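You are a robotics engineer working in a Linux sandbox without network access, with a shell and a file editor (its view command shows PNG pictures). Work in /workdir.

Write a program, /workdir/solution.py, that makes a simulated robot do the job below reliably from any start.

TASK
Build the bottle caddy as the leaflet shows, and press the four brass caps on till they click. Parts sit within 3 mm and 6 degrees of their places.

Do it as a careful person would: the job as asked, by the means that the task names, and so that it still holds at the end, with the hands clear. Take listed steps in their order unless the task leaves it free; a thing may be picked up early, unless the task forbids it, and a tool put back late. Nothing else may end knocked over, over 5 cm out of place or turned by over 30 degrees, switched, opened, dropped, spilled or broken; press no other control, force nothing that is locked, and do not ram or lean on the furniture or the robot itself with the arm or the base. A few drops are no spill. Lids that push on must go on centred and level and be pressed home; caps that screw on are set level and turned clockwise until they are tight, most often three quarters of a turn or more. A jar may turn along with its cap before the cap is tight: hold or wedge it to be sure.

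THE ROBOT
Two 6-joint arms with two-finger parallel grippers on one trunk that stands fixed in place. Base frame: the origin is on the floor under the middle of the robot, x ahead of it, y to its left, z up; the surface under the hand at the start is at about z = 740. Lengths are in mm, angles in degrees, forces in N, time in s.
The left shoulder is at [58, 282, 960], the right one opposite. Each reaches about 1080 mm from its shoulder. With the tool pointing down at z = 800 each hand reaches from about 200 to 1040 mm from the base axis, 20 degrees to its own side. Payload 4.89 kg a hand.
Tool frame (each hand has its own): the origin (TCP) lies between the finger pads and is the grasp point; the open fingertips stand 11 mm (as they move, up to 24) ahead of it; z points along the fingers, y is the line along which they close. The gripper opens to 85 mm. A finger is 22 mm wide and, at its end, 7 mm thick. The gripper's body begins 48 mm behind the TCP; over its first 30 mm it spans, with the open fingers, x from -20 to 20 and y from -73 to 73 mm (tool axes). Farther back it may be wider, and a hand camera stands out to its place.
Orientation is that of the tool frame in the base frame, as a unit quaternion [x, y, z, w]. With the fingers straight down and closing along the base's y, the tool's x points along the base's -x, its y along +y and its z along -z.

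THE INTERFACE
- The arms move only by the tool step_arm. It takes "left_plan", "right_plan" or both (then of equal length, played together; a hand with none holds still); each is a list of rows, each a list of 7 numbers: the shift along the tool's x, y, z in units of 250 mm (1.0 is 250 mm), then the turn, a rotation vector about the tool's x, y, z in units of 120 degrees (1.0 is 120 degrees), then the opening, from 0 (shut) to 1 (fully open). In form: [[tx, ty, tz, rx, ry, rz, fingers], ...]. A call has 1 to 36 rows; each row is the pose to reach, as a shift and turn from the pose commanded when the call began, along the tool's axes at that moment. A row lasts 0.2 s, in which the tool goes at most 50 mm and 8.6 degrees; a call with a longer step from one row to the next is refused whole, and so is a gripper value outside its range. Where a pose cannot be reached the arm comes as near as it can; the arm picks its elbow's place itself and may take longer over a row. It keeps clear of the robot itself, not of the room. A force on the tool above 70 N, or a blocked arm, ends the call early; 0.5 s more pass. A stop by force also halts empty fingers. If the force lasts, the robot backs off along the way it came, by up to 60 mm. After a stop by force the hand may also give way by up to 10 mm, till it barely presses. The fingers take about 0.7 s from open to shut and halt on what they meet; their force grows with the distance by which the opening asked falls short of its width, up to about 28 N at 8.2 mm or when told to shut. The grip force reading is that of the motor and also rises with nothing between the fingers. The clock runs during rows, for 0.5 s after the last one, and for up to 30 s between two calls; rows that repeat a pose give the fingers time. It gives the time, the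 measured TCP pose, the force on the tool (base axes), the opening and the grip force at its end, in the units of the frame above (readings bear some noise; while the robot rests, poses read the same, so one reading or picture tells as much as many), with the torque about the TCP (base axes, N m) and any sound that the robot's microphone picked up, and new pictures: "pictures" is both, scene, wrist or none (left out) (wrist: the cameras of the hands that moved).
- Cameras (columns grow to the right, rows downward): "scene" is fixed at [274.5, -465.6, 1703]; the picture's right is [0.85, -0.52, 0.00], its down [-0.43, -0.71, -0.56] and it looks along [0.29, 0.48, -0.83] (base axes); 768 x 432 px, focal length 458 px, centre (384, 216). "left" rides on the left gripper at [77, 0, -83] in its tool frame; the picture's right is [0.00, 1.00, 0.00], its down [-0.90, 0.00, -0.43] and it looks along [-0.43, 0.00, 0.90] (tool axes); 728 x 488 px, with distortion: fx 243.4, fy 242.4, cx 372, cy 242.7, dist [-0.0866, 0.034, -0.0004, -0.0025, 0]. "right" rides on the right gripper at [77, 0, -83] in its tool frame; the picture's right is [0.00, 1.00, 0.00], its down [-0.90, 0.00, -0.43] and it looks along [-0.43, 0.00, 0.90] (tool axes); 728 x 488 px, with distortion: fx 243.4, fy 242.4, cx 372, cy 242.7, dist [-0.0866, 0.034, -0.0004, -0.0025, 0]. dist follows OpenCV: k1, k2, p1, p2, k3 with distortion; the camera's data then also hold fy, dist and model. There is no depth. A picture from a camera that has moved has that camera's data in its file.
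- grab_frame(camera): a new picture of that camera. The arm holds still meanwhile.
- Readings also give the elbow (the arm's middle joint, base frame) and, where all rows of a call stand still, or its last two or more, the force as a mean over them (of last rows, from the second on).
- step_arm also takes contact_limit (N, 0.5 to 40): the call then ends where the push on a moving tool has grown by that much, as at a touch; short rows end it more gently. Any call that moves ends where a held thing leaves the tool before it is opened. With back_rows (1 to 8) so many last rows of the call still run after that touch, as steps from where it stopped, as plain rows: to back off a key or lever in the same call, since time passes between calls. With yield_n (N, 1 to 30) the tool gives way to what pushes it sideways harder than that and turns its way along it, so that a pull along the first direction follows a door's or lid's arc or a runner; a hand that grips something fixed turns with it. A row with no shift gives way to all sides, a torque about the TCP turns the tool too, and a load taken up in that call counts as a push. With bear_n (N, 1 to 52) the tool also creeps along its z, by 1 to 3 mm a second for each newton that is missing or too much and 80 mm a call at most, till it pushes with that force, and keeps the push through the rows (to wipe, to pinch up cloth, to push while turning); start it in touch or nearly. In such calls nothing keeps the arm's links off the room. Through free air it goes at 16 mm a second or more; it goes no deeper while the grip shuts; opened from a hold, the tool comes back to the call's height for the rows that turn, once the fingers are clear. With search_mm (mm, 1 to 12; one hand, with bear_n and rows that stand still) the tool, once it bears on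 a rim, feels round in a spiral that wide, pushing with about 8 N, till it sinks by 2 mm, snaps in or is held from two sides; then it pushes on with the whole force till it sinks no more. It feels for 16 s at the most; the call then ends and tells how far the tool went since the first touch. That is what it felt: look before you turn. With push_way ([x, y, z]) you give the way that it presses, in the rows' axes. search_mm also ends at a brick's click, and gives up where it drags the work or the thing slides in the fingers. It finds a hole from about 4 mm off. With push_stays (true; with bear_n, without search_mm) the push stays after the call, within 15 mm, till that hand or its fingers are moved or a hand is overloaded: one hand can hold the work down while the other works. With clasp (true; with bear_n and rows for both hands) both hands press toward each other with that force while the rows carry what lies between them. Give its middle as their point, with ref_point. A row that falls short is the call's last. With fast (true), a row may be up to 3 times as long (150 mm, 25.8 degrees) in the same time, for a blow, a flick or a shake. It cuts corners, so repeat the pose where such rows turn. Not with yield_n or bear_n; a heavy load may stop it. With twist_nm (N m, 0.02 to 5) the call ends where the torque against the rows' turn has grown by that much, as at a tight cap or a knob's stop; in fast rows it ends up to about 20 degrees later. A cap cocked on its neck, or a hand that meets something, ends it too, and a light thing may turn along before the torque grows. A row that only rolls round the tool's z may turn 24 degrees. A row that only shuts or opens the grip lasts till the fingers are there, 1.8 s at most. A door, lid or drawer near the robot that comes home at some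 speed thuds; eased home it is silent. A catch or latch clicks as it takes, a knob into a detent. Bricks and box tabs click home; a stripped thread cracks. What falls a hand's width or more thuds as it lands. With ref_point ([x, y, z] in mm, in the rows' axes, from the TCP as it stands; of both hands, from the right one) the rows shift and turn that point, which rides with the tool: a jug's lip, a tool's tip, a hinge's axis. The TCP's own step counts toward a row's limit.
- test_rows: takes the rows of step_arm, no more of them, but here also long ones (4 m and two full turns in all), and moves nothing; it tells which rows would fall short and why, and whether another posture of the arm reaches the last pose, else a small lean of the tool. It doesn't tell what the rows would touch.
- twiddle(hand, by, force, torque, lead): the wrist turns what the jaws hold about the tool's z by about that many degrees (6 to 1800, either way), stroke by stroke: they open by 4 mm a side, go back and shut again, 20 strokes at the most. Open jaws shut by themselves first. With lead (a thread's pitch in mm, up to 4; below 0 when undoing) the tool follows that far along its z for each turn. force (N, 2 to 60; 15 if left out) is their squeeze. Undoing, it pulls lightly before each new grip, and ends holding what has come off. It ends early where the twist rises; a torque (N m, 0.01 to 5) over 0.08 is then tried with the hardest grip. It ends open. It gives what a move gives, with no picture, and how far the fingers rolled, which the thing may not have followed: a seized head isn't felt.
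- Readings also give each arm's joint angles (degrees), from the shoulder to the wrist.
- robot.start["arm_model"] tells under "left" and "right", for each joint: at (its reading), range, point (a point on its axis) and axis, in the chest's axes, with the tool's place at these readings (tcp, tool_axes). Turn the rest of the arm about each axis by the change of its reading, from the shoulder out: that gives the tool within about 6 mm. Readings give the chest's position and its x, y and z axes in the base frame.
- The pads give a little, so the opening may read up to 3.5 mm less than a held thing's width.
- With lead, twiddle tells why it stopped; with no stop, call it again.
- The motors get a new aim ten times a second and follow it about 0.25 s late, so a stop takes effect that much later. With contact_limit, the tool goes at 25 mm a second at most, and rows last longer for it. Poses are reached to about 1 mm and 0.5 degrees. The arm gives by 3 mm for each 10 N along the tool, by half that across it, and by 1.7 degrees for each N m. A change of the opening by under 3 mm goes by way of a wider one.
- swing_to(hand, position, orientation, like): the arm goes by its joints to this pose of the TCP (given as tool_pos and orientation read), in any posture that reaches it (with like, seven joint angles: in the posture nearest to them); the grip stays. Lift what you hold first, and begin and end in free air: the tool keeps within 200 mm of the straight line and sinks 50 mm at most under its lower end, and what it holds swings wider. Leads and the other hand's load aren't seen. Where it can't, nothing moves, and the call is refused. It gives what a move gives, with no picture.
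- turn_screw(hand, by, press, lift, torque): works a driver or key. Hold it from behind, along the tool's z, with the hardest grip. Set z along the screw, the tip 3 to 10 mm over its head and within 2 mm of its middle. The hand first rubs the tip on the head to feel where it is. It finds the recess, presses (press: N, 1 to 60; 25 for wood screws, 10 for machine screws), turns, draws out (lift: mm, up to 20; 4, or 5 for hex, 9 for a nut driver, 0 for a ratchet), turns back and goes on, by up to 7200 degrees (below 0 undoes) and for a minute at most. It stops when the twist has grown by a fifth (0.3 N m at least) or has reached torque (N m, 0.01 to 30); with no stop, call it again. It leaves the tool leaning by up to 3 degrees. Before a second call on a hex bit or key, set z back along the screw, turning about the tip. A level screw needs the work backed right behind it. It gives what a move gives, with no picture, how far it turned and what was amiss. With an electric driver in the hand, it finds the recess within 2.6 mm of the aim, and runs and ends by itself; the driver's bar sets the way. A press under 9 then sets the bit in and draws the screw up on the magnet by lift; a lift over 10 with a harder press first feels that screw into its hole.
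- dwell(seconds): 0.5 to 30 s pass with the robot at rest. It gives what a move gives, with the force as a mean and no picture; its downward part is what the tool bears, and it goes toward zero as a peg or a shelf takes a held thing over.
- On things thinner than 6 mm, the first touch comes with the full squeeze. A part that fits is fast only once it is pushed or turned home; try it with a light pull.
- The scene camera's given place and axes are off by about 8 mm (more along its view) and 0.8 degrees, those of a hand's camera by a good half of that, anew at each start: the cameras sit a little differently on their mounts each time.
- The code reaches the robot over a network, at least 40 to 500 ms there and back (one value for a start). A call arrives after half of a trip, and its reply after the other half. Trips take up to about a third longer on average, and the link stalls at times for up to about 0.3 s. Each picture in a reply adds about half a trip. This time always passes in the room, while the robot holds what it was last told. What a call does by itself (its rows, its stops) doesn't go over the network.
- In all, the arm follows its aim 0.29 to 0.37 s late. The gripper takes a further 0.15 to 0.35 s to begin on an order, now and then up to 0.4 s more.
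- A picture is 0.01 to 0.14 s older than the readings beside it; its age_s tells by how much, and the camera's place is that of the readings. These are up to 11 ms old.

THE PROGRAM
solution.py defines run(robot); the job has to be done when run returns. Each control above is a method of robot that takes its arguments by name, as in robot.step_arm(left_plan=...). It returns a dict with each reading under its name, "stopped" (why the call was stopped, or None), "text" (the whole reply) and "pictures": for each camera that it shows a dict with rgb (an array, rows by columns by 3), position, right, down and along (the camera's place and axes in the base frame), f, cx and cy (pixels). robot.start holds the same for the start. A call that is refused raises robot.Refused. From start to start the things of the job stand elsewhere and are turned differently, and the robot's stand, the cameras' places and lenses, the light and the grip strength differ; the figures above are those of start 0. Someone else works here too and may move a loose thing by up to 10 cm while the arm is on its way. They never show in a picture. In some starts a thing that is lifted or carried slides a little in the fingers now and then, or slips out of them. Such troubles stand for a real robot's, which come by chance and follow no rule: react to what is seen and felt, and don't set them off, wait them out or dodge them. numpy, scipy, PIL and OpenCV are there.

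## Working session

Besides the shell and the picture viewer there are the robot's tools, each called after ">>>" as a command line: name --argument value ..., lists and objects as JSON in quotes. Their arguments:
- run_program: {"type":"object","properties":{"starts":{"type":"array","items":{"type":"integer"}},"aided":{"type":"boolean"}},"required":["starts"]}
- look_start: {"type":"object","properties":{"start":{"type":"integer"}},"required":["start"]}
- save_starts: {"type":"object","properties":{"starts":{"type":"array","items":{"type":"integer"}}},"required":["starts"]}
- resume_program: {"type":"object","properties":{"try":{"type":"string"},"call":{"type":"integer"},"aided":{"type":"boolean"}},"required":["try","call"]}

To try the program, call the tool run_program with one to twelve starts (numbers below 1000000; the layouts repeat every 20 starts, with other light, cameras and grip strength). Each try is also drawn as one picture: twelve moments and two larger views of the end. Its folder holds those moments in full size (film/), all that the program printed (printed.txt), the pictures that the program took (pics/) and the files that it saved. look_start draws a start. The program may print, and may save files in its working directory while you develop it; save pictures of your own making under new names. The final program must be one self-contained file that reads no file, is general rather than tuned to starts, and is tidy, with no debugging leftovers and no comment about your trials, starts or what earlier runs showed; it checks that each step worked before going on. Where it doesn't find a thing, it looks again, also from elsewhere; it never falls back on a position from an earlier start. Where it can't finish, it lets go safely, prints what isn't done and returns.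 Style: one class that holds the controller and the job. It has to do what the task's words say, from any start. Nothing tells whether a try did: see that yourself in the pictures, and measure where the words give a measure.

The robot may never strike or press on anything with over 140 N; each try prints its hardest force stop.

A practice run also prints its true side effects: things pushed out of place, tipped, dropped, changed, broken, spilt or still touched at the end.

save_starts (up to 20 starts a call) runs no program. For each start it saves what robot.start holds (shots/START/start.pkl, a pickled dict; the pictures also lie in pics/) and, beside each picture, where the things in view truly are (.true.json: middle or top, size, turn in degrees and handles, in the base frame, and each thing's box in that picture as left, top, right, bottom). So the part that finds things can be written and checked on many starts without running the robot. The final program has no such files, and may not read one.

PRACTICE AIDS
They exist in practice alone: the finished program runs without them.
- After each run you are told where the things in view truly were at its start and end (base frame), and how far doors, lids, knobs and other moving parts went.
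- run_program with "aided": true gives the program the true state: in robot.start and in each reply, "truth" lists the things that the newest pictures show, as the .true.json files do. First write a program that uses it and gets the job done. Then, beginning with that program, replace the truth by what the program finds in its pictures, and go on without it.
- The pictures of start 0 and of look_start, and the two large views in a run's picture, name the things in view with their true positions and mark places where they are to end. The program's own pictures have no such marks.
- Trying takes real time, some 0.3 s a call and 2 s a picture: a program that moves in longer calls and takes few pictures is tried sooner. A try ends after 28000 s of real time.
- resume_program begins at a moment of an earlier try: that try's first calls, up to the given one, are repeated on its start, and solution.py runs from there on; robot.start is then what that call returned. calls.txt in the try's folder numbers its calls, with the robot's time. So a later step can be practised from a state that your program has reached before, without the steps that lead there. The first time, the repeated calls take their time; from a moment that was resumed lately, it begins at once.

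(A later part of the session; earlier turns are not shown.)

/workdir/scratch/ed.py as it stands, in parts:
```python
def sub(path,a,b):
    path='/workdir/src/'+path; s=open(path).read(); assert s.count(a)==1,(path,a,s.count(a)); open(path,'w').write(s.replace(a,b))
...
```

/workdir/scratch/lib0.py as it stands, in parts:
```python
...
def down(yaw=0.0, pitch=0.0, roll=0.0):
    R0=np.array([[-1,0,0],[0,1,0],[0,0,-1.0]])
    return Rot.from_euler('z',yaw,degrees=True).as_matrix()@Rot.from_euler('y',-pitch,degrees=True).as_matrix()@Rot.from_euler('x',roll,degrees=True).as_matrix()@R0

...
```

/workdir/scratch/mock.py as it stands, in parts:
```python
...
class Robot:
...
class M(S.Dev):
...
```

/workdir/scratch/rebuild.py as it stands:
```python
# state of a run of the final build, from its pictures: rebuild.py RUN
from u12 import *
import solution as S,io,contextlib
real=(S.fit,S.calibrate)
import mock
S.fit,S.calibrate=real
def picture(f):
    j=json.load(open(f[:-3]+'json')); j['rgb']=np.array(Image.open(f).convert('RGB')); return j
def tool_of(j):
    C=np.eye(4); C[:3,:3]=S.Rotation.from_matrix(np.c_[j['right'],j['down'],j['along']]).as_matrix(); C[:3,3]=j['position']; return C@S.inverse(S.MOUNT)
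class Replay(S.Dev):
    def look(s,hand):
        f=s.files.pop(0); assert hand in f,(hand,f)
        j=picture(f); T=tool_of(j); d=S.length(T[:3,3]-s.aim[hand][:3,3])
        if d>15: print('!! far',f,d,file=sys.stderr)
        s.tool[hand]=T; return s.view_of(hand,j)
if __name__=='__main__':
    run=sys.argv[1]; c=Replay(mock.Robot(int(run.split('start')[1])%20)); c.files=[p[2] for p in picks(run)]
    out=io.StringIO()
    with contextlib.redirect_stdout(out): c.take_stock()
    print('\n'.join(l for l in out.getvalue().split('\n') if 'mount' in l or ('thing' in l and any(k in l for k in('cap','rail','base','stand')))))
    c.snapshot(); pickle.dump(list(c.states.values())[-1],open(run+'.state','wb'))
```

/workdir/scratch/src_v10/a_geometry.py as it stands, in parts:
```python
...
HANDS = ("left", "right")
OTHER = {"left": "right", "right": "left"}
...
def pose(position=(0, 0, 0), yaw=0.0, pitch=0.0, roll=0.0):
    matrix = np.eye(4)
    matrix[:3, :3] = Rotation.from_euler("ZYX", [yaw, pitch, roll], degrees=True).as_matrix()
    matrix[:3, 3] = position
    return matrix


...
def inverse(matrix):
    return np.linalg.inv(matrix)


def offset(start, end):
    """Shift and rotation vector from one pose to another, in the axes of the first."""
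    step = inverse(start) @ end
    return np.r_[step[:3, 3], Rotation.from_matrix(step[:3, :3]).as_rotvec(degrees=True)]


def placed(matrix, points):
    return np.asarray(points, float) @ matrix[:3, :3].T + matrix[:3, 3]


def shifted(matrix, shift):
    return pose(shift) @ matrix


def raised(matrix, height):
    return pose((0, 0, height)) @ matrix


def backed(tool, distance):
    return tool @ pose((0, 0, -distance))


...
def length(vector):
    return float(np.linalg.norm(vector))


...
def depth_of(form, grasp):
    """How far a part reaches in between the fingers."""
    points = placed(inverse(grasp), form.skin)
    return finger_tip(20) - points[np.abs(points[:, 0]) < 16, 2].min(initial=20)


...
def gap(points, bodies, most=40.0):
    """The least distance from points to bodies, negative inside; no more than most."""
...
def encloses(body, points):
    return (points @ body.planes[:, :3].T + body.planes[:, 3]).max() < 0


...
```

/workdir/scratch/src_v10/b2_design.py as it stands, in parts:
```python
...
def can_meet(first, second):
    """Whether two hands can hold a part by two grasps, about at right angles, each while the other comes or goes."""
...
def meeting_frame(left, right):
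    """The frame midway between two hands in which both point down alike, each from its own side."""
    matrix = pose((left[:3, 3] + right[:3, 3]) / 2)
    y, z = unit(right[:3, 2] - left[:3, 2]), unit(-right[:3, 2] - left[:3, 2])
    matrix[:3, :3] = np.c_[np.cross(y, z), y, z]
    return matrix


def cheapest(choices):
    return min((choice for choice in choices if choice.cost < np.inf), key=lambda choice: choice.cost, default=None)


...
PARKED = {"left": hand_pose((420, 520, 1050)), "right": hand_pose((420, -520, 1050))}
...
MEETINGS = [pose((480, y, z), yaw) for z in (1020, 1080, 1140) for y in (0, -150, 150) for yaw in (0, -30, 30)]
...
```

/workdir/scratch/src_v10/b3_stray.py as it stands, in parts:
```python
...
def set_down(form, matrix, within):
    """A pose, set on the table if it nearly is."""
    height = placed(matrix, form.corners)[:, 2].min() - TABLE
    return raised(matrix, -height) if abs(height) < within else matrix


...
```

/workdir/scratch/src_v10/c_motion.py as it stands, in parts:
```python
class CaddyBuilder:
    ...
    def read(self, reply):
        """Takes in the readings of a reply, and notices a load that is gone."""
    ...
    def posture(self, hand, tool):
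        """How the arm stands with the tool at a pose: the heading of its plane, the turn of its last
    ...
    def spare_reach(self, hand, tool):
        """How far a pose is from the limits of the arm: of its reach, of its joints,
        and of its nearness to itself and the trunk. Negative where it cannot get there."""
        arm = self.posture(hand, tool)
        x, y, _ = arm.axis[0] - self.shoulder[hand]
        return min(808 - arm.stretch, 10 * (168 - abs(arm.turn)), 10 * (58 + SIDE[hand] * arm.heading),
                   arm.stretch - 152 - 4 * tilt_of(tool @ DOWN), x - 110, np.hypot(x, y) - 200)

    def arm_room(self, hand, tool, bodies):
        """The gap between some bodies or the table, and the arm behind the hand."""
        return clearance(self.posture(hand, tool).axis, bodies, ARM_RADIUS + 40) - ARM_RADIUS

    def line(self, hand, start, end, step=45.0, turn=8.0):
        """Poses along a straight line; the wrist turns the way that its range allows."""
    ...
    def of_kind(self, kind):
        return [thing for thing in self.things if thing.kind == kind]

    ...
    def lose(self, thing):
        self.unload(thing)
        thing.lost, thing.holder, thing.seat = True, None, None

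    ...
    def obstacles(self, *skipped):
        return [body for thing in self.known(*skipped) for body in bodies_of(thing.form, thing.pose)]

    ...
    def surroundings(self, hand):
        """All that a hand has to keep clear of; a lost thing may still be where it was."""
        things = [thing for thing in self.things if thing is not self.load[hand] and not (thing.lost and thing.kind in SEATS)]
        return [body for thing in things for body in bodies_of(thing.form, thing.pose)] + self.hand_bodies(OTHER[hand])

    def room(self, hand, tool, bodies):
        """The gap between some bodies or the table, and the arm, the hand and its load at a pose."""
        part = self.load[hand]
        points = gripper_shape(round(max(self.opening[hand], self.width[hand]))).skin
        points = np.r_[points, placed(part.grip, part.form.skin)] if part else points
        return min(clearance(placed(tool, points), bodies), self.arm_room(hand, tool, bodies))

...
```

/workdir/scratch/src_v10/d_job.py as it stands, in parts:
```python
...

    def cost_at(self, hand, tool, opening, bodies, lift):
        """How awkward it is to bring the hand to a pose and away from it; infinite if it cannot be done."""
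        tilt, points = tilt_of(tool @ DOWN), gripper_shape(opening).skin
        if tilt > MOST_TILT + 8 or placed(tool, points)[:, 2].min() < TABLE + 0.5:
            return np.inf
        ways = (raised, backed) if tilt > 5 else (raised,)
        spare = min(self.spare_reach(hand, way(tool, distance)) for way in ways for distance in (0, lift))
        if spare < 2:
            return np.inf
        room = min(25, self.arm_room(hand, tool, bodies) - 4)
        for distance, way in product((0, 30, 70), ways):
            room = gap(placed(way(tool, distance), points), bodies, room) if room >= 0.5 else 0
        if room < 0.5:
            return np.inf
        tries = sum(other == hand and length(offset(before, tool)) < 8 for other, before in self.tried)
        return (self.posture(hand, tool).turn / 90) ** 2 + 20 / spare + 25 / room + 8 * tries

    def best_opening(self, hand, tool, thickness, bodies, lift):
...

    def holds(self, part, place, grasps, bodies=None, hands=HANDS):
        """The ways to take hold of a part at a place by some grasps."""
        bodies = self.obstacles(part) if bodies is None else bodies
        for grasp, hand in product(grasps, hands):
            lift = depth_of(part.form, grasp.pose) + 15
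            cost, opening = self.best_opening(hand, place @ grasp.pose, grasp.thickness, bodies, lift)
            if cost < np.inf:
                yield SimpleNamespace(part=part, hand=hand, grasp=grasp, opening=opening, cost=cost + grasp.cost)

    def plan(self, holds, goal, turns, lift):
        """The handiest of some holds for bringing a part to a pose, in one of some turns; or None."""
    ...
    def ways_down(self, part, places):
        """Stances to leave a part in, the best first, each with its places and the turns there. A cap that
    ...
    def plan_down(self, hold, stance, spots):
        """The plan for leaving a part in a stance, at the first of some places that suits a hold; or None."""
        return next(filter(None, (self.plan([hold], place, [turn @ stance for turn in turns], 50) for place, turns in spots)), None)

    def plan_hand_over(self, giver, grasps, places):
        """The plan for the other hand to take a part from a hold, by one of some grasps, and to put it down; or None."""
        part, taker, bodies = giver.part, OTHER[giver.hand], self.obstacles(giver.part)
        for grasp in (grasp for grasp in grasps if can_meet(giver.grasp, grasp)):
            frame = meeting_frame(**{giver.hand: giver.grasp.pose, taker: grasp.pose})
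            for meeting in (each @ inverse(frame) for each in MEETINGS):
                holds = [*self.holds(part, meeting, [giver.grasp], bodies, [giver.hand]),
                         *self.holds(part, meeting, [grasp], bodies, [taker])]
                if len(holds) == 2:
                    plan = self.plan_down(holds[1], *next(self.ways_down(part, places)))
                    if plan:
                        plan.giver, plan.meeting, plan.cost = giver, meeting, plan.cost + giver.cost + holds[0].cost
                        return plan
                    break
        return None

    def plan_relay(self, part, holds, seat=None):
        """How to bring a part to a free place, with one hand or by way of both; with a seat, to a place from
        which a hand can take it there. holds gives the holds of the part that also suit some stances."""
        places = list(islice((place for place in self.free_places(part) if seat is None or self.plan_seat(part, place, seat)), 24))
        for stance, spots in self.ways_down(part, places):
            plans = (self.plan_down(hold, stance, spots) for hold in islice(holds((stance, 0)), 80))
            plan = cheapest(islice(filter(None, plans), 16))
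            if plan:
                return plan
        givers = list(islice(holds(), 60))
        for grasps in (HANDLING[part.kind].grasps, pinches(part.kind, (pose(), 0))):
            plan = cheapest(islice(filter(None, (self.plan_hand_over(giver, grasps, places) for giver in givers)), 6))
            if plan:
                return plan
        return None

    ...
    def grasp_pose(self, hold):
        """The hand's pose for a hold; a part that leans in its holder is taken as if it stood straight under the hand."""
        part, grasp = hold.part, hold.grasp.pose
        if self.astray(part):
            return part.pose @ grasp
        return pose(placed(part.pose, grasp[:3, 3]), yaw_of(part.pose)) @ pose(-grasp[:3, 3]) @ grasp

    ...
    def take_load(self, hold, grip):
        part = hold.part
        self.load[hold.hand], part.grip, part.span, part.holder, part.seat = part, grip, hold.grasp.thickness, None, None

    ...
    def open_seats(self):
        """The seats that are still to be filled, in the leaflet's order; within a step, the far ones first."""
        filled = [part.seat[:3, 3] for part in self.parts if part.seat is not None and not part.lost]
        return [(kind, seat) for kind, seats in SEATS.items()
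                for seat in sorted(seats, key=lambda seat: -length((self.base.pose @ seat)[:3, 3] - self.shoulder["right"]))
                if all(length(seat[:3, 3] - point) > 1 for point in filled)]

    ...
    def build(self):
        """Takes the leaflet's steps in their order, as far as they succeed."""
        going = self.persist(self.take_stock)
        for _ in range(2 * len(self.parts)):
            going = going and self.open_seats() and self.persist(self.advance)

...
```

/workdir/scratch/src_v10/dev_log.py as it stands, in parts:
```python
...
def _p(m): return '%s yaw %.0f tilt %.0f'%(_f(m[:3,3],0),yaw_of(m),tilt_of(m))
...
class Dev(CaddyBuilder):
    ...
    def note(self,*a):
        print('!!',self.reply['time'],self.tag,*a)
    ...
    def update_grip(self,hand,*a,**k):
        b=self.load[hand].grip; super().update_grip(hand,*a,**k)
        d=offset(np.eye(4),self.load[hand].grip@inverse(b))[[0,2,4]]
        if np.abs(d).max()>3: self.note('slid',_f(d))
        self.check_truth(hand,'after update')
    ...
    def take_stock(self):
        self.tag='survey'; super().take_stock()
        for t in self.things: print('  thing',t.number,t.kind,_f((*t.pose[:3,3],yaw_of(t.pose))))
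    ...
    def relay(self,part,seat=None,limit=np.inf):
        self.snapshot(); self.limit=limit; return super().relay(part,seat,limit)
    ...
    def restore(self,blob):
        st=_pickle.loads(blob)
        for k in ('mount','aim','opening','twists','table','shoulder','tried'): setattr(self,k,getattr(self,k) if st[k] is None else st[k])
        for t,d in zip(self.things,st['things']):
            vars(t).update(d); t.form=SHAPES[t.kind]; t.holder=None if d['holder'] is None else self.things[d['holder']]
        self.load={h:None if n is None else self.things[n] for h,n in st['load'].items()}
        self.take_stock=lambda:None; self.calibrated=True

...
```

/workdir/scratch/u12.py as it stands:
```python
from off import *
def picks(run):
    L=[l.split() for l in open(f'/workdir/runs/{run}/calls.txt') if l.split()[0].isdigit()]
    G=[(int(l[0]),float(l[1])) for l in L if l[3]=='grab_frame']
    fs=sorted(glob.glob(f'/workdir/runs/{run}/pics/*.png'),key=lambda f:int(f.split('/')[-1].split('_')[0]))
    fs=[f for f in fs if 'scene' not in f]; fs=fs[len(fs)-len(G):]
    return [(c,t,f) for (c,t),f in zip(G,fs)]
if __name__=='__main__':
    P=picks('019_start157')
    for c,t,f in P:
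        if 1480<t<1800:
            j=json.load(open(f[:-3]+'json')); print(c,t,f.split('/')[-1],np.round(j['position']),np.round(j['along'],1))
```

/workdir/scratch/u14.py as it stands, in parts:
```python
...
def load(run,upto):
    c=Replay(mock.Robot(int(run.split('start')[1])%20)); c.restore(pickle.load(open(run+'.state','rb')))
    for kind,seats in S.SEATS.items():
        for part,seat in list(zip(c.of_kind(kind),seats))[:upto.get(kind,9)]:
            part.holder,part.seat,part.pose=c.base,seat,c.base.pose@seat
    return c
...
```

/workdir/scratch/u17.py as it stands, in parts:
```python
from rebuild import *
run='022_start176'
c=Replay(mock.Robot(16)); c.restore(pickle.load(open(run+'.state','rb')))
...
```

View /workdir/scratch/a.png

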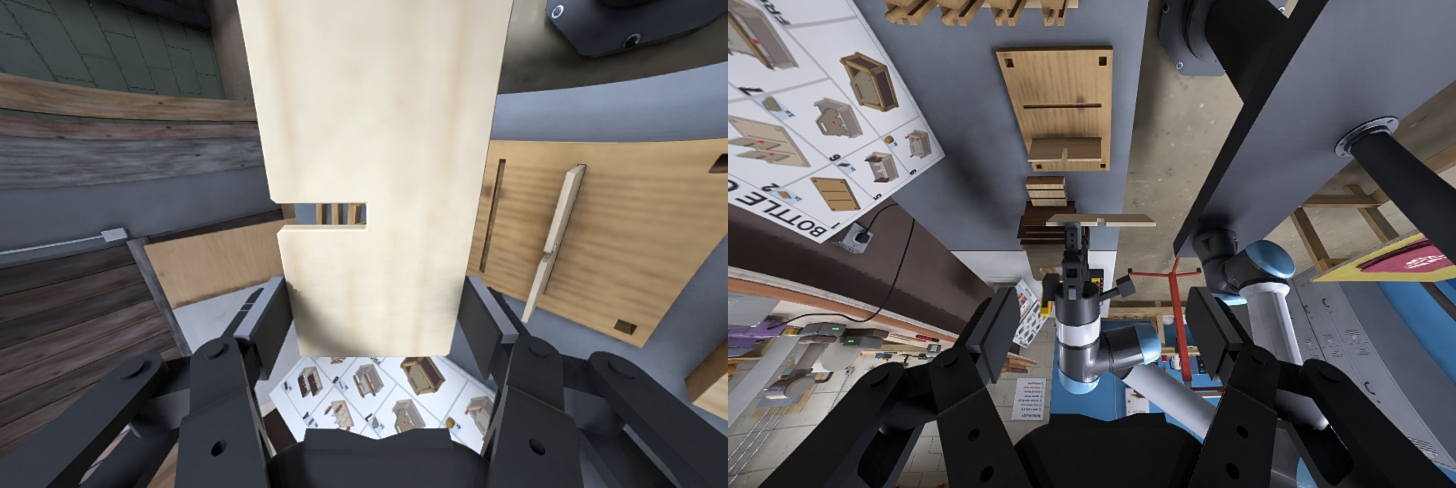

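```bash
cd /workdir/scratch && export OMP_NUM_THREADS=1 && cat > u18.py <<'E'
from mock import *
r=Robot(16); c=M(r); c.restore(pickle.load(open('176.state','rb')))
for h in S.HANDS:
    r.T[h]=S.PARKED[h].copy(); r.r[h+'_tool_pos']=r.T[h][:3,3].copy(); r.r[h+'_orientation']=R.from_matrix(r.T[h][:3,:3]).as_quat(); c.opening[h]=85
c.read(dict(r.r))
d=c.of_kind('divider')[1]
orig=c.route
def route(hand,target):
    x=orig(hand,target)
    if x is None:
        B=c.surroundings(hand)
        print('NOROUTE',hand,target[:3,3],target[:3,2],'room',c.room(hand,target,B),'spare',c.spare_reach(hand,target),'arm',c.arm_room(hand,target,B),'open',c.opening[hand],'start room',c.room(hand,c.aim[hand],B))
        for k in (0,20,40,80,120): 
            T=S.backed(target,k); print('  back',k,c.room(hand,T,B),c.spare_reach(hand,T))
        for k in (20,40,80,120): 
            T=S.raised(target,k); print('  up',k,c.room(hand,T,B),c.spare_reach(hand,T))
    return x
c.route=route
try: print(c.relay(d))
except RuntimeError as e: print(e)
E
python3 u18.py | cut -c1-260
```

```text
!! 0.0  relay divider early limit inf 2s right [0 0 63] z[0.0 0.0 -1.0] t6 o20 c1.2 to [610 195 750] yaw -0 tilt 0 c60.4 GIVER left [-38 12 38] z[0.0 -1.0 0.0] t77 o85 c31.4
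    l 4.2 17 [499.5 -57.3 873.7] yaw 1.0 d [0.0 -0.0 0.0] F [0.3 0.2 0.2] w 85.0    
  view 0 left
  measure divider 5 d [0.0 0.0 0.0 0.0 0.0 0.0] n 100 sup 1.00  
    l 5.9 3 [499.5 -57.3 818.7] yaw 1.0 d [0.0 -0.0 0.0] F [0.3 0.2 0.2] w 85.0    
  view 1 left
  measure divider 5 d [0.0 0.0 0.0 0.0 0.0 0.0] n 100 sup 1.00  
    l 7.4 2 [499.5 -57.3 795.5] yaw 1.0 d [0.0 -0.0 0.0] F [0.3 0.2 0.2] w 85.0    
    l 8.6 2 [499.5 -57.3 773.5] yaw 1.0 d [0.0 -0.0 0.0] F [0.3 0.2 0.2] w 85.0    5
    l 9.8 2 [499.5 -57.3 773.5] yaw 1.0 d [0.0 -0.0 0.0] F [0.3 0.2 0.2] w 77    
    l 11.4 4 [499.5 -57.3 808.5] yaw 1.0 d [0.0 -0.0 0.0] F [0.3 0.2 0.2] w 77    
    l 13.6 7 [460.8 12.8 1015.5] yaw -0.0 d [0.0 -0.0 -0.0] F [0.3 0.2 0.2] w 77    
    r 17.8 17 [499.0 -185.4 1200.7] yaw 90.0 d [0.0 0.0 0.0] F [-0.2 -0.1 -0.4] w 85.0    
  view 2 left
  view 3 right
  grip 1 0 0 d [0.0 -0.0 -0.0 -0.0 -0.0 0.0] n 100 sup 1.00
    r 23.2 20 [499.2 -67.9 1079.6] yaw -0.0 d [-0.0 -0.0 0.0] F [-0.2 -0.1 -0.4] w 85.0    
    r 24.4 2 [499.2 -67.9 1079.6] yaw -0.0 d [0.0 0.0 0.0] F [-0.2 -0.1 -0.4] w 20.0    
  view 4 left
  view 5 right
  grip 1 0 0 d [-0.0 -0.0 0.0 0.0 -0.0 -0.0] n 100 sup 1.00
    r 26.2 2 [499.2 -43.2 1054.8] yaw -0.0 d [0.0 0.0 0.0] F [-0.2 -0.1 -0.4] w 20.0    
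    r 27.4 2 [499.2 -12.8 1024.5] yaw -0.0 d [0.0 -0.0 0.0] F [-0.2 -0.1 -0.4] w 20.0    5
    r 28.6 2 [499.2 -12.8 1024.5] yaw -0.0 d [0.0 -0.0 0.0] F [-0.2 -0.1 -0.4] w 6    
    l 30.6 6 [460.8 12.8 1015.5] yaw -0.0 d [0.0 -0.0 -0.0] F [0.3 0.2 0.2] w 80.5    
    l 31.8 2 [460.8 12.8 1015.5] yaw -0.0 d [0.0 -0.0 -0.0] F [0.3 0.2 0.2] w 85.0    
    l 33.6 5 [460.8 62.3 1065.0] yaw -0.0 d [0.0 -0.0 -0.0] F [0.3 0.2 0.2] w 85.0    
    l 37.0 13 [420.0 520.0 1050.0] yaw -0.0 d [0.0 -0.0 -0.0] F [0.3 0.2 0.2] w 85.0    
    r 39.4 8 [610.4 194.9 879.0] yaw -0.0 d [0.0 -0.0 0.0] F [-0.2 -0.1 -0.4] w 6    
    l 44.0 19 [675.1 373.4 1015.0] yaw -110.0 d [0.0 -0.0 -0.0] F [0.3 0.2 0.2] w 85.0    
  view 6 right
  view 7 left
  grip 1 0 0 d [-0.0 -0.0 -0.0 -0.0 -0.0 0.0] n 100 sup 1.00
    r 46.0 3 [610.4 194.9 813.0] yaw -0.0 d [0.0 -0.0 0.0] F [-0.2 -0.1 -0.4] w 6    
    r 48.0 6 [610.4 194.9 813.0] yaw -0.0 d [0.0 -0.0 0.0] F [-0.2 -0.1 -0.4] w 9.5    
    r 49.2 2 [610.4 194.9 813.0] yaw -0.0 d [0.0 -0.0 0.0] F [-0.2 -0.1 -0.4] w 20.0    
    r 51.0 5 [610.4 194.9 883.0] yaw -0.0 d [0.0 -0.0 0.0] F [-0.2 -0.1 -0.4] w 20.0    
True
```

```bash
cd /workdir/scratch && export OMP_NUM_THREADS=1 && cat > u19.py <<'E'
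from rebuild import *
run='022_start176'
c=Replay(mock.Robot(16)); c.restore(pickle.load(open('176.state','rb')))
for h in S.HANDS: c.tool[h]=S.PARKED[h]; c.opening[h]=c.width[h]=85
d=c.of_kind('divider')[1]
got={}
c.pick=lambda hold: got.update(h=hold)
c.put_down=lambda plan: got.update(p=plan)
c.relay(d); plan=got['p']; g=plan.giver
Rr='/workdir/runs/022_start176/pics/'
c.take_load(g,S.inverse(g.grasp.pose)); c.width['left']=77; c.opening['left']=0
for h,f in (('left','183_left.png'),('right','184_right.png')):
    c.tool[h]=c.aim[h]=tool_of(picture(Rr+f)); print(h,c.tool[h][:3,3],c.tool[h][:3,2])
d.pose=c.tool['left']@d.grip
def report():
    target=S.backed(c.grasp_pose(plan.hold),S.depth_of(d.form,plan.hold.grasp.pose)+40)
    B=c.surroundings('right')
    print('target',target[:3,3],target[:3,2],'room',c.room('right',target,B),'spare',c.spare_reach('right',target),'route',c.route('right',target) is not None)
    print(' line',[(round(c.room('right',t,B)),round(c.spare_reach('right',t))) for t in c.line('right',c.aim['right'],target,18,8)])
    a=c.aim['right']; c.aim['right']=S.PARKED['right']; print(' from park',c.route('right',target) is not None,[(round(c.room('right',t,B)),round(c.spare_reach('right',t))) for t in c.line('right',c.aim['right'],target,18,8)]); c.aim['right']=a
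report()
c.files=[Rr+'183_left.png',Rr+'184_right.png']; c.update_grip('left'); report()
E
python3 u19.py | cut -c1-460
```

```text
!! 0.0  relay divider early limit inf 2s right [0 0 63] z[0.0 0.0 -1.0] t6 o20 c1.2 to [610 195 750] yaw -0 tilt 0 c60.4 GIVER left [-38 12 38] z[0.0 -1.0 0.0] t77 o85 c31.4
left [ 501.22   11.1  1017.85] [-0.   -0.71 -0.71]
right [ 463.09 -187.83 1200.32] [ 0.    0.56 -0.83]
target [ 539.65  -69.7  1081.89] [-0.    0.71 -0.71] room 25.909818301886162 spare 154.2376490125289 route True
 line [(40, 220), (40, 227), (40, 235), (40, 243), (40, 252), (40, 261), (40, 267), (40, 266), (40, 265), (40, 265), (40, 266), (40, 262), (40, 253), (40, 241), (40, 228), (40, 212), (39, 195), (33, 175), (26, 154)]
 from park True [(40, 176), (40, 178), (40, 180), (40, 183), (40, 186), (40, 190), (40, 194), (40, 197), (40, 202), (40, 206), (40, 211), (40, 216), (40, 211), (40, 206), (40, 202), (40, 197), (40, 193), (40, 188), (40, 183), (40, 179), (40, 174), (40, 170), (40, 166), (40, 162), (37, 158), (26, 154)]
  view 0 left
  view 1 right
  grip 1 0 0 d [-0.1 -0.0 0.9 0.0 -0.4 0.0] n 157 sup 0.26
  grip 4 0.0 0 d [-3.6 -0.0 0.9 0.0 -0.4 -0.0] n 156 sup 0.48
  grip 4 12.0 0 d [-3.6 -0.0 0.9 0.0 -0.5 -0.0] n 156 sup 0.47
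  grip 4 0 -28 d [1.3 -0.0 -7.2 0.0 -20.0 0.0] n 111 sup 0.39
  grip 4 0 -16 d [6.4 -0.0 1.0 0.0 -0.4 0.0] n 154 sup 0.49
  grip 4 0 16 d [-3.7 -0.0 0.9 0.0 -0.4 -0.0] n 156 sup 0.47
  grip 4 0 28 d [6.4 0.0 8.9 0.0 31.7 -0.0] n 161 sup 0.30
target [ 539.65  -69.7  1081.89] [-0.    0.71 -0.71] room 25.909818301886048 spare 154.2376490125289 route True
 line [(40, 220), (40, 227), (40, 235), (40, 243), (40, 252), (40, 261), (40, 267), (40, 266), (40, 265), (40, 265), (40, 266), (40, 262), (40, 253), (40, 241), (40, 228), (40, 212), (39, 195), (33, 175), (26, 154)]
 from park True [(40, 176), (40, 178), (40, 180), (40, 183), (40, 186), (40, 190), (40, 194), (40, 197), (40, 202), (40, 206), (40, 211), (40, 216), (40, 211), (40, 206), (40, 202), (40, 197), (40, 193), (40, 188), (40, 183), (40, 179), (40, 174), (40, 170), (40, 166), (40, 162), (37, 158), (26, 154)]
```

```bash
cd /workdir/scratch && export OMP_NUM_THREADS=1 && python3 - <<'E'
s=open('u19.py').read()
s=s.replace("c.relay(d); plan","""H=c.holds
c.holds=lambda part,place,grasps,bodies=None,hands=S.HANDS: (h for h in H(part,place,grasps,bodies,hands) if bodies is not None or (h.grasp.pose[0,3]>30 and h.hand=='left' and (place@h.grasp.pose)[0,0]<-.9))
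c.relay(d); plan""")
s=s.replace("    a=c.aim['right']","    c.opening['right']=c.width['right']=20; print(' narrow',c.room('right',target,B),c.route('right',target) is not None); c.opening['right']=c.width['right']=85\n    a=c.aim['right']")
open('u19.py','w').write(s)
E
python3 u19.py | cut -c1-460; sed -n '/def gripper_shape/,/^def /p' ../src/a_geometry.py
```

```text
!! 0.0  relay divider early limit inf 4s right [0 0 63] z[0.0 0.0 -1.0] t6 o20 c1.3 to [610 195 750] yaw -0 tilt 0 c60.3 GIVER left [38 12 38] z[0.0 -1.0 0.0] t77 o85 c31.3
left [ 501.22   11.1  1017.85] [-0.   -0.71 -0.71]
right [ 463.09 -187.83 1200.32] [ 0.    0.56 -0.83]
target [ 462.85  -69.64 1082.  ] [-0.    0.71 -0.71] room 25.909818301886048 spare 95.3399369049148 route True
 line [(40, 216), (40, 219), (40, 223), (40, 228), (40, 233), (40, 238), (40, 243), (40, 248), (40, 252), (40, 248), (40, 240), (40, 229), (40, 216), (40, 201), (40, 184), (40, 165), (39, 144), (32, 121), (26, 95)]
 narrow 27.0 True
 from park True [(40, 173), (40, 172), (40, 172), (40, 172), (40, 172), (40, 172), (40, 173), (40, 174), (40, 175), (40, 177), (40, 179), (40, 181), (40, 183), (40, 179), (40, 173), (40, 166), (40, 159), (40, 151), (40, 144), (40, 137), (40, 130), (40, 123), (40, 116), (40, 109), (37, 102), (26, 95)]
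  view 0 left
  view 1 right
  grip 1 0 0 d [0.4 0.0 0.9 0.1 -0.1 0.0] n 143 sup 0.95
target [ 462.85  -69.64 1082.  ] [-0.    0.71 -0.71] room 25.90981830188582 spare 95.3399369049148 route True
 line [(40, 216), (40, 219), (40, 223), (40, 228), (40, 233), (40, 238), (40, 243), (40, 248), (40, 252), (40, 248), (40, 240), (40, 229), (40, 216), (40, 201), (40, 184), (40, 165), (39, 144), (32, 121), (26, 95)]
 narrow 27.0 True
 from park True [(40, 173), (40, 172), (40, 172), (40, 172), (40, 172), (40, 172), (40, 173), (40, 174), (40, 175), (40, 177), (40, 179), (40, 181), (40, 183), (40, 179), (40, 173), (40, 166), (40, 159), (40, 151), (40, 144), (40, 137), (40, 130), (40, 123), (40, 116), (40, 109), (37, 102), (26, 95)]
def gripper_shape(width):
    """The hand in its tool frame; its last body is the camera."""
    inner, tip = width / 2, finger_tip(width)
    elbow = (61 + 12 * (width / 85) ** 2, -64 - 14 * width / 85)
    bodies = [box(16, 24, (-97, -48)), lathe([(39, -95), (39, -170), (46, -172), (46, -290)], 12),
              box((-56, -28), 20, (-126, -80))]
    for side in (-1, 1):
        link = [(14, inner, tip - 38), (14, inner + 14, tip - 38), (14, inner + 27, tip - 45),
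                (14, *elbow), (14, elbow[0], elbow[1] - 12), (20, inner + 3, tip - 62), (20, 7, -88), (20, 30, -100)]
        bodies.append(np.r_[box(11, (inner, inner + 7), (tip - 38, tip)),
                            box(11, (inner, inner + 13), (tip - 38, tip - 6))] * (1, side, 1))
        bodies.append([(i * x, side * y, z) for x, y, z in link for i in (-1, 1)])
    bodies.append(slab([(38, -128), (70, -88), (90, -68), (104, -68), (120, -150), (38, -150)], 21))
    return shape(bodies, spacing=6.0)


def bodies_of(form, matrix):
```

```bash
cd /workdir/scratch && export OMP_NUM_THREADS=1 && python3 - <<'E'
s=open('u19.py').read()
s=s.replace("got={}","got={}; d.pose=d.pose@S.pose(yaw=180)").replace("h.grasp.pose[0,3]>30","h.grasp.pose[0,3]<-30")
s=s.replace("report()\nc.files","report(); print('turn',c.posture('right',c.grasp_pose(plan.hold)).turn)\nc.files")
open('u20.py','w').write(s)
E
python3 u20.py | cut -c1-660
```

```text
!! 0.0  relay divider early limit inf 4s right [0 0 63] z[0.0 0.0 -1.0] t6 o20 c8.0 to [610 195 750] yaw -0 tilt 0 c67.0 GIVER left [-38 -12 38] z[0.0 1.0 -0.0] t77 o85 c31.3
left [ 501.22   11.1  1017.85] [-0.   -0.71 -0.71]
right [ 463.09 -187.83 1200.32] [ 0.    0.56 -0.83]
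  route right [462.9 -69.6 1082.0] None 0.0s
target [ 462.85  -69.64 1082.  ] [-0.    0.71 -0.71] room 25.909818301886048 spare -30.762978670185532 route False
 line [(40, 218), (40, 221), (40, 223), (40, 225), (40, 226), (40, 226), (40, 226), (40, 226), (40, 225), (40, 214), (40, 202), (40, 189), (40, 175), (40, 161), (40, 147), (40, 125), (39, 76), (33, 24), (26, -31)]
  route right [462.9 -69.6 1082.0] None 0.0s
 narrow 27.0 False
  route right [462.9 -69.6 1082.0] None 0.0s
 from park False [(40, 169), (40, 165), (40, 160), (40, 155), (40, 151), (40, 146), (40, 142), (40, 137), (40, 133), (40, 129), (40, 125), (40, 122), (40, 119), (40, 112), (40, 102), (40, 93), (40, 84), (40, 76), (40, 69), (40, 63), (40, 59), (40, 56), (40, 56), (40, 56), (40, 60), (40, 65), (40, 73), (36, 36), (26, -31)]
turn 161.2192851966368
  view 0 left
  view 1 right
  grip 1 0 0 d [0.4 0.0 0.9 0.1 -0.1 0.0] n 143 sup 0.96
  route right [462.9 -69.6 1082.0] None 0.0s
target [ 462.85  -69.64 1082.  ] [-0.    0.71 -0.71] room 25.90981830188582 spare -30.762978670185532 route False
 line [(40, 218), (40, 221), (40, 223), (40, 225), (40, 226), (40, 226), (40, 226), (40, 226), (40, 225), (40, 214), (40, 202), (40, 189), (40, 175), (40, 161), (40, 147), (40, 125), (39, 76), (33, 24), (26, -31)]
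  route right [462.9 -69.6 1082.0] None 0.0s
 narrow 27.0 False
  route right [462.9 -69.6 1082.0] None 0.0s
 from park False [(40, 169), (40, 165), (40, 160), (40, 155), (40, 151), (40, 146), (40, 142), (40, 137), (40, 133), (40, 129), (40, 125), (40, 122), (40, 119), (40, 112), (40, 102), (40, 93), (40, 84), (40, 76), (40, 69), (40, 63), (40, 59), (40, 56), (40, 56), (40, 56), (40, 60), (40, 65), (40, 73), (36, 36), (26, -31)]
```

```bash
cd /workdir/scratch && export OMP_NUM_THREADS=1 && cat drops.py && python3 - <<'E'
from ed import *
sub(J,'''    def plan_hand_over(self, giver, grasps, places):
        """The plan for the other hand to take a part from a hold, by one of some grasps, and to put it down; or None."""
        part, taker, bodies = giver.part, OTHER[giver.hand], self.obstacles(giver.part)
        for grasp in (grasp for grasp in grasps if can_meet(giver.grasp, grasp)):
            frame = meeting_frame(**{giver.hand: giver.grasp.pose, taker: grasp.pose})
            for meeting in (each @ inverse(frame) for each in MEETINGS):
                holds = [*self.holds(part, meeting, [giver.grasp], bodies, [giver.hand]),
                         *self.holds(part, meeting, [grasp], bodies, [taker])]
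                if len(holds) == 2:
                    plan = self.plan_down(holds[1], *next(self.ways_down(part, places)))
                    if plan:
                        plan.giver, plan.meeting, plan.cost = giver, meeting, plan.cost + giver.cost + holds[0].cost
                        return plan
                    break
        return None
''','''    def plans_to_hand_over(self, giver, grasps, places):
        """Ways for the other hand to take a part from a hold, by some grasps, and to put it down."""
        part, taker, bodies = giver.part, OTHER[giver.hand], self.obstacles(giver.part)
        for grasp in (grasp for grasp in grasps if can_meet(giver.grasp, grasp)):
            frame = meeting_frame(**{giver.hand: giver.grasp.pose, taker: grasp.pose})
            for meeting in (each @ inverse(frame) for each in MEETINGS):
                holds = [*self.holds(part, meeting, [giver.grasp], bodies, [giver.hand], 70),
                         *self.holds(part, meeting, [grasp], bodies, [taker], 70)]
                if len(holds) == 2 and all(self.tries(hold.hand, meeting @ hold.grasp.pose) < 2 for hold in holds):
                    plan = self.plan_down(holds[1], *next(self.ways_down(part, places)))
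                    if plan:
                        plan.giver, plan.meeting, plan.cost = giver, meeting, plan.cost + giver.cost + holds[0].cost
                        yield plan
                    break
''')
sub(J,'''            plan = cheapest(islice(filter(None, (self.plan_hand_over(giver, grasps, places) for giver in givers)), 6))
''','''            plan = cheapest(islice((plan for giver in givers for plan in islice(self.plans_to_hand_over(giver, grasps, places), 3)), 15))
''')
sub(J,'''    def holds(self, part, place, grasps, bodies=None, hands=HANDS):
        """The ways to take hold of a part at a place by some grasps."""
        bodies = self.obstacles(part) if bodies is None else bodies
        for grasp, hand in product(grasps, hands):
            lift = depth_of(part.form, grasp.pose) + 15
''','''    def holds(self, part, place, grasps, bodies=None, hands=HANDS, approach=15):
        """The ways to take hold of a part at a place by some grasps, with the fingertips coming from so far off."""
        bodies = self.obstacles(part) if bodies is None else bodies
        for grasp, hand in product(grasps, hands):
            lift = depth_of(part.form, grasp.pose) + approach
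''')
sub(J,'''        tries = sum(other == hand and length(offset(before, tool)) < 8 for other, before in self.tried)
        return (self.posture(hand, tool).turn / 90) ** 2 + 20 / spare + 25 / room + 8 * tries
''','''        return (self.posture(hand, tool).turn / 90) ** 2 + 20 / spare + 25 / room + 8 * self.tries(hand, tool)
''')
sub(J,'''    def cost_at(self, hand''','''    def tries(self, hand, tool):
        """How often a hand has set out to grip or let go at a pose."""
        return sum(other == hand and length(offset(before, tool)) < 8 for other, before in self.tried)

    def cost_at(self, hand''')
E
cd .. && sh build.sh dev_log.py && cd scratch && python3 u20.py | cut -c1-260
```

```text
from off import *
import solution as S, os
def drops(prefix='011'):
    out=[]
    for r in sorted(glob.glob(f'/workdir/runs/{prefix}_*')):
        name=os.path.basename(r); V=views(name); cur=None
        for l in open(r+'/printed.txt'):
            m=re.match(r'!! \S+ drop DROPPED (.*?) (\d+) row.*from \[(.*?)\] to \[(.*?)\] views from (\d+)',l)
            if m:
                k=int(m[5]); vs=[]
                while k<len(V) and V[k].tag=='drop': vs.append(V[k]); k+=1
                cur=SimpleNamespace(run=name,kind=m[1],number=int(m[2]),start=np.array(m[3].split(),float),end=np.array(m[4].split(),float),views=vs,truth=[]); out.append(cur)
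            m=re.match(r'!! \S+ drop truth (\[.*?\]) (\S+) (\S+)',l)
            if m and cur: cur.truth.append((np.array(eval(m[1])),float(m[2]),float(m[3])))
    return out
if __name__=='__main__':
    kinds=sys.argv[1].split(',')
    ims=[]
    for d in drops():
        if not any(k in d.kind for k in kinds): continue
        c=d.truth[-1][0] if d.truth else np.r_[(d.start+d.end)[:2]/2,760]
        def merit(v):
            p,ok=S.project(v,c[None]); return ok[0]*(not S.hidden(v.camera[:3,3],c[None],v.hands,25)[0])/(300+np.linalg.norm(p[0]-(364,200)))
        v=max(d.views,key=merit); p=S.project(v,c[None])[0][0]; p=np.clip(p,(150,110),(578,378))
        im=Image.fromarray(v.rgb).crop((int(p[0]-150),int(p[1]-110),int(p[0]+150),int(p[1]+110))).resize((390,286),Image.BICUBIC)
        ImageDraw.Draw(im).text((3,3),f'{d.run[-2:]} {d.kind}',fill=(255,255,0)); ims.append(im)
    montage(ims,4)Traceback (most recent call last):
  File "/workdir/scratch/u20.py", line 11, in <module>
    c.relay(d); plan=got['p']; g=plan.giver
    ~~~~~~~^^^
  File "/workdir/solution.py", line 2252, in relay
    self.snapshot(); self.limit=limit; return super().relay(part,seat,limit)
                                              ~~~~~~~~~~~~~^^^^^^^^^^^^^^^^^
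  File "/workdir/solution.py", line 1962, in relay
    plan = self.plan_relay(part, holds, seat)
  File "/workdir/solution.py", line 2216, in plan_relay
    t=_time.time(); p=super().plan_relay(part,holds,seat)
                      ~~~~~~~~~~~~~~~~~~^^^^^^^^^^^^^^^^^
  File "/workdir/solution.py", line 1701, in plan_relay
    plan = cheapest(islice((plan for giver in givers for plan in islice(self.plans_to_hand_over(giver, grasps, places), 3)), 15))
  File "/workdir/solution.py", line 761, in cheapest
    return min((choice for choice in choices if choice.cost < np.inf), key=lambda choice: choice.cost, default=None)
  File "/workdir/solution.py", line 761, in <genexpr>
    return min((choice for choice in choices if choice.cost < np.inf), key=lambda choice: choice.cost, default=None)
                                     ^^^^^^^
  File "/workdir/solution.py", line 1701, in <genexpr>
    plan = cheapest(islice((plan for giver in givers for plan in islice(self.plans_to_hand_over(giver, grasps, places), 3)), 15))
                                                                 ~~~~~~^^^^^^^^^^^^^^^^^^^^^^^^^^^^^^^^^^^^^^^^^^^^^^^^^^^
  File "/workdir/solution.py", line 1681, in plans_to_hand_over
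    holds = [*self.holds(part, meeting, [giver.grasp], bodies, [giver.hand], 70),
              ~~~~~~~~~~^^^^^^^^^^^^^^^^^^^^^^^^^^^^^^^^^^^^^^^^^^^^^^^^^^^^^^^^
TypeError: <lambda>() takes from 3 to 5 positional arguments but 6 were given
```

```bash
cd /workdir/scratch && export OMP_NUM_THREADS=1 && sed -i 's/hands=S.HANDS: (h for h in H(part,place,grasps,bodies,hands)/hands=S.HANDS,*a: (h for h in H(part,place,grasps,bodies,hands,*a)/' u19.py u20.py && python3 u20.py | cut -c1-200 | head -8; cat mock2.py; sed -n '/^def rested/,/^def /p' ../src/b3_stray.py; grep -n "^def " ../src/b3_stray.py
```

```text
!! 0.0  relay divider early limit inf 4s right [0 0 63] z[0.0 0.0 -1.0] t6 o20 c1.3 to [610 195 750] yaw 180 tilt 0 c60.3 GIVER left [-38 -12 38] z[0.0 1.0 -0.0] t77 o85 c31.3
left [ 501.22   11.1  1017.85] [-0.   -0.71 -0.71]
right [ 463.09 -187.83 1200.32] [ 0.    0.56 -0.83]
target [ 462.85  -69.64 1082.  ] [-0.    0.71 -0.71] room 25.909818301886048 spare 95.33993690491474 route True
 line [(40, 216), (40, 219), (40, 223), (40, 228), (40, 233), (40, 238), (40, 243), (40, 248), (40, 252), (40, 248), (40, 240), (40, 229), (40, 216), (40, 201), (40, 184), (40, 165), (39, 144), (32, 1
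 narrow 27.0 True
 from park True [(40, 173), (40, 172), (40, 172), (40, 172), (40, 172), (40, 172), (40, 173), (40, 174), (40, 175), (40, 177), (40, 179), (40, 181), (40, 183), (40, 179), (40, 173), (40, 166), (40, 15
turn -18.780714803363228
# a part slips and comes to lie against a neighbour
from mock import *
import traceback
class N(M):
    done=False
    def install(s,kind,seat):
        if kind==KIND and not s.done:
            s.done=True; part=next(p for p in s.of_kind(kind) if p.seat is None); s.lose(part); rnd=np.random.default_rng(SEED)
            walls=[t for t in s.known() if t.holder is None and t.kind in('stand','rack','base','long rail','short rail')]
            while True:
                w=walls[rnd.integers(len(walls))]
                lie={'post':S.pose(pitch=90),'divider':S.pose(roll=90),'cap':S.pose(yaw=rnd.uniform(0,360),pitch=rnd.choice([90,180]))}.get(kind,S.pose(roll=rnd.choice([0,90,180,270])))
                side=rnd.choice([-1,1]); T=S.levelled(w.pose)@S.pose((rnd.uniform(-50,50),side*250,0),rnd.uniform(-2,2))@lie@S.pose(-part.form.middle); T=S.set_down(part.form,T,999)
                way=-side*S.levelled(w.pose)[:3,1]; bodies=S.bodies_of(w.form,w.pose)
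                for k in range(260):
                    if S.gap(S.placed(T,part.form.skin),bodies)<1: break
                    T=S.shifted(T,way)
                c=S.placed(T,part.form.middle)
                if k<259 and S.gap(S.placed(T,part.form.skin),s.obstacles())>-0.5 and S.encloses(s.table,np.r_[c[:2],741]): break
            part.pose=T; s.note('DROP at',w.kind,S._p(T)); raise RuntimeError('dropped')
        if s.done and kind!=KIND: raise SystemExit
        super().install(kind,seat)
    def plans_to_shove(s,part):
        L=list(super().plans_to_shove(part)); s.last=S.cheapest(L); return L
    def shove(s,part):
        r=super().shove(part)
        if r: part.pose=S.shifted(part.pose,s.last.distance*s.last.way)
        return r
    def put_down(s,plan):
        super().put_down(plan); p=plan.hold.part
        if p.kind=='cap': p.pose=S.set_down(p.form,p.pose,9)
import mock
for n in map(int,sys.argv[1:]):
    SEED=mock.SEED=n; KIND=['long rail','short rail','post','cap','divider','long rail','short rail'][n%7]
    r=Robot(n%20);c=N(r);t=time.time();out=io.StringIO(); end='OK'
    try:
        with contextlib.redirect_stdout(out): c.build()
        end='OK' if not c.open_seats() else 'FAIL'
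    except SystemExit: end='OK' if c.troubles<=12 else 'WATCHDOG'
    except Exception: end=traceback.format_exc()
    L=[l for l in out.getvalue().split('\n') if l.startswith('!!')]; L=L[[i for i,l in enumerate(L) if 'DROP' in l][0]:]
    tags=''.join('S' if 'SHOVE' in l and 'True' in l else 's' if 'SHOVE' in l else 'n' if 'NO PLAN' in l else 'H' if 'GIVER' in l else 'R' if 'relay' in l else 'T' if 'TROUBLE' in l else '' for l in L)
    print(n,KIND,end,'%.0fs'%(time.time()-t),L[0].split('DROP')[1],tags,[l.split('TROUBLE')[1] for l in L if 'TROUBLE' in l][1:2],flush=True)
def rested(kind, matrix):
    """A fitted pose, made level and set on the table where it nearly is so, and the right way up if that is all the same."""
    form = SHAPES[kind]
    flat = laid_flat(form, matrix)
    if np.abs(placed(flat, form.corners) - placed(matrix, form.corners)).max() < (4 if kind == "cap" else 1.5):
        matrix = flat
    if "side" in kind and tilt_of(matrix) > 90:
        matrix = matrix @ UPSIDE_DOWN
    return set_down(form, matrix, 3)


def close_fit(views, form, guess, spread, others):
5:def rays(view, pixels):
12:def strange_lines(view, known):
34:def crossings(first, second):
51:def strange_edges(views, known):
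70:def frame_on(start, end):
76:def matches(form, edges, votes, known, count):
121:def look_alikes(form):
128:def laid_flat(form, matrix):
136:def set_down(form, matrix, within):
142:def rested(kind, matrix):
153:def close_fit(views, form, guess, spread, others):
160:def best_fit(views, form, guesses, others):
169:def stray_wood(views, form, known):
178:def brass_spots(view):
188:def brass_places(views, known):
205:def stray_caps(views, form, known):
```

```bash
cd /workdir/scratch && export OMP_NUM_THREADS=1 && cat > mock4.py <<'E'
# a part slips and comes to lie freely near the base
from mock import *
import traceback,mock
class N(M):
    def plans_to_shove(s,part):
        L=list(super().plans_to_shove(part)); s.last=S.cheapest(L); return L
    def shove(s,part):
        r=super().shove(part)
        if r: part.pose=S.shifted(part.pose,s.last.distance*s.last.way)
        return r
    def put_down(s,plan):
        super().put_down(plan); p=plan.hold.part
        if p.kind=='cap': p.pose=S.set_down(p.form,p.pose,9)
    def install(s,kind,seat):
        if kind!=KIND: raise SystemExit
        super().install(kind,seat)
    def make_room(s): pass
KINDS=sys.argv[1].split(',')
for n in range(int(sys.argv[2]),int(sys.argv[3])):
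    mock.SEED=n; KIND=KINDS[n%len(KINDS)].replace('_',' '); rnd=np.random.default_rng(n)
    r=Robot(int(rnd.integers(20)));c=N(r);t=time.time();out=io.StringIO(); end='OK'
    try:
        with contextlib.redirect_stdout(out):
            c.take_stock(); c.take_stock=lambda:None
            seats=c.open_seats(); k=[i for i,(kind,_) in enumerate(seats) if kind==KIND]; k=k[rnd.integers(len(k))]
            for kind,seat in seats[:k]:
                p=next(p for p in c.of_kind(kind) if p.seat is None); p.pose,p.holder,p.seat=c.base.pose@seat,c.base,seat
            part=next(p for p in c.of_kind(KIND) if p.seat is None); home=part.pose[:3,3].copy(); c.lose(part)
            for _ in range(3000):
                lie={'post':S.pose(pitch=90)@S.pose(yaw=90*rnd.integers(4)),'divider':S.pose(roll=rnd.choice([90,-90])),'cap':S.pose(pitch=rnd.choice([90,180]))}.get(KIND,S.pose(roll=rnd.choice([0,90,180,270])))
                at=home+rnd.uniform(0,1.2)*(c.base.pose[:3,3]-home)+rnd.normal(0,45,3)
                T=S.set_down(part.form,S.pose((at[0],at[1],760),rnd.uniform(0,360))@lie@S.pose(-part.form.middle),999)
                where='table'
                if KIND in('divider','post') and (np.abs((S.inverse(c.base.pose)@np.r_[at[:2],760,1])[:2])<(120,80)).all(): T=S.raised(T,20); where='base'
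                m=S.placed(T,part.form.middle)
                if S.gap(S.placed(T,part.form.skin),c.obstacles())>-0.5 and S.encloses(c.table,np.r_[m[:2],741]): break
            part.pose=T; c.note('DROP on',where,S._p(T))
            c.build()
        end='OK' if not c.open_seats() else 'FAIL'
    except SystemExit: end='OK' if c.troubles<=12 else 'WATCHDOG'
    except Exception: end=traceback.format_exc()
    L=[l for l in out.getvalue().split('\n') if l.startswith('!!')]; L=L[[i for i,l in enumerate(L) if 'DROP' in l][0]:]
    tags=''.join('S' if 'SHOVE' in l and 'True' in l else 's' if 'SHOVE' in l else 'n' if 'NO PLAN' in l else 'H' if 'GIVER' in l else 'R' if 'relay' in l else 'T' if 'TROUBLE' in l else 'w' if 'no way' in l else '' for l in L)
    print(n,KIND,end,'%.0fs'%(time.time()-t),L[0].split('DROP')[1],tags,[l.split('TROUBLE')[1] for l in L if 'TROUBLE' in l][:1],flush=True)
E
(timeout 330 python3 mock4.py divider,post 0 60 > o0.txt 2>&1 & timeout 330 python3 mock4.py long_rail,short_rail,cap 100 160 > o1.txt 2>&1; wait); cat o0.txt o1.txt | grep -v -i 'warn\|nanmedian' | cut -c1-170
```

```text
0 divider OK 6s  on base [531 132 763] yaw -104 tilt 90 H []
1 post OK 5s  on base [569 -162 772] yaw 101 tilt 90 R []
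2 divider OK 5s  on base [529 18 763] yaw 152 tilt 90 H []
3 post OK 7s  on base [518 98 772] yaw -79 tilt 90 R []
4 divider OK 4s  on base [509 148 763] yaw 126 tilt 90 H []
5 post OK 5s  on base [590 94 772] yaw -37 tilt 90 R []
6 divider OK 6s  on base [574 153 763] yaw -15 tilt 90 H []
7 post OK 7s  on base [460 -66 772] yaw -122 tilt 90 H []
8 divider OK 5s  on base [484 79 763] yaw 134 tilt 90 H []
9 post OK 4s  on base [600 92 772] yaw 170 tilt 90 R []
10 divider OK 6s  on base [490 66 763] yaw -62 tilt 90 H []
11 post OK 10s  on base [425 -54 772] yaw -37 tilt 90 H []
12 divider OK 6s  on base [698 232 763] yaw 41 tilt 90 H []
13 post OK 6s  on table [654 -68 752] yaw -89 tilt 90 H []
14 divider OK 6s  on base [527 8 763] yaw 124 tilt 90 H []
15 post OK 4s  on base [446 -46 772] yaw -36 tilt 90 R []
16 divider OK 6s  on base [724 236 763] yaw -16 tilt 90 H []
17 post OK 5s  on table [583 -118 752] yaw 13 tilt 90 H []
18 divider OK 5s  on base [634 85 763] yaw -135 tilt 90 H []
19 post OK 5s  on table [645 -120 752] yaw -165 tilt 90 R []
20 divider OK 5s  on base [618 144 763] yaw -5 tilt 90 H []
21 post OK 7s  on table [645 -158 752] yaw 65 tilt 90 H []
22 divider OK 6s  on base [594 49 763] yaw -59 tilt 90 H []
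23 post FAIL 16s  on base [621 172 772] yaw -101 tilt 90 nsTnsTnsTnsTnsTnsT [' no hand can pick up the fallen post']
24 divider OK 5s  on base [630 68 763] yaw -93 tilt 90 H []
25 post OK 7s  on base [574 -50 772] yaw 30 tilt 90 R []
26 divider OK 5s  on base [636 84 763] yaw 61 tilt 90 H []
27 post OK 11s  on table [617 -9 752] yaw -101 tilt 90 Hw []
28 divider OK 5s  on base [632 125 763] yaw 171 tilt 90 H []
29 post FAIL 22s  on base [535 -69 772] yaw -154 tilt 90 nsTnsTnsTnsTnsTnsT [' no hand can pick up the fallen post']
30 divider OK 6s  on base [495 139 763] yaw -145 tilt 90 H []
31 post FAIL 15s  on base [746 -14 772] yaw 63 tilt 90 nsTnsTnsTnsTnsTnsT [' no hand can pick up the fallen post']
32 divider OK 5s  on base [519 108 763] yaw -118 tilt 90 H []
33 post FAIL 20s  on base [632 -26 772] yaw -91 tilt 90 nsTnsTnsTnsTnsTnsT [' no hand can pick up the fallen post']
34 divider OK 5s  on base [643 -21 763] yaw -36 tilt 90 H []
35 post OK 6s  on base [444 -4 772] yaw 90 tilt 90 R []
36 divider OK 6s  on base [649 64 763] yaw -132 tilt 90 H []
37 post OK 4s  on base [579 -34 772] yaw 33 tilt 90 R []
38 divider OK 5s  on base [517 177 763] yaw 179 tilt 90 H []
39 post OK 8s  on base [628 -95 772] yaw -99 tilt 90 H []
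40 divider OK 5s  on base [530 39 763] yaw 114 tilt 90 H []
41 post OK 5s  on base [763 196 772] yaw -146 tilt 90 H []
42 divider OK 5s  on base [588 -37 763] yaw -77 tilt 90 H []
43 post FAIL 17s  on base [696 70 772] yaw -118 tilt 90 nsTnsTnsTnsTnsTnsT [' no hand can pick up the fallen post']
44 divider OK 7s  on base [667 130 763] yaw 122 tilt 90 H []
100 short rail OK 8s  on table [428 -221 752] yaw 27 tilt 90 H []
101 cap OK 30s  on table [335 -91 758] yaw 0 tilt 180 RR []
102 long rail OK 11s  on table [751 -84 752] yaw -39 tilt 90 Hw []
103 short rail OK 8s  on table [627 -254 752] yaw 13 tilt 90 H []
104 cap OK 5s  on table [729 -173 750] yaw 149 tilt 90 R []
105 long rail OK 8s  on table [552 -311 752] yaw -136 tilt 90 H []
106 short rail OK 9s  on table [407 2 756] yaw 0 tilt 180 H []
107 cap OK 37s  on table [456 -284 750] yaw -103 tilt 90 RRR []
108 long rail OK 8s  on table [592 -328 752] yaw -144 tilt 90 H []
109 short rail OK 7s  on table [761 -74 752] yaw -179 tilt 90 H []
110 cap OK 24s  on table [565 -146 758] yaw 0 tilt 180 RR []
```

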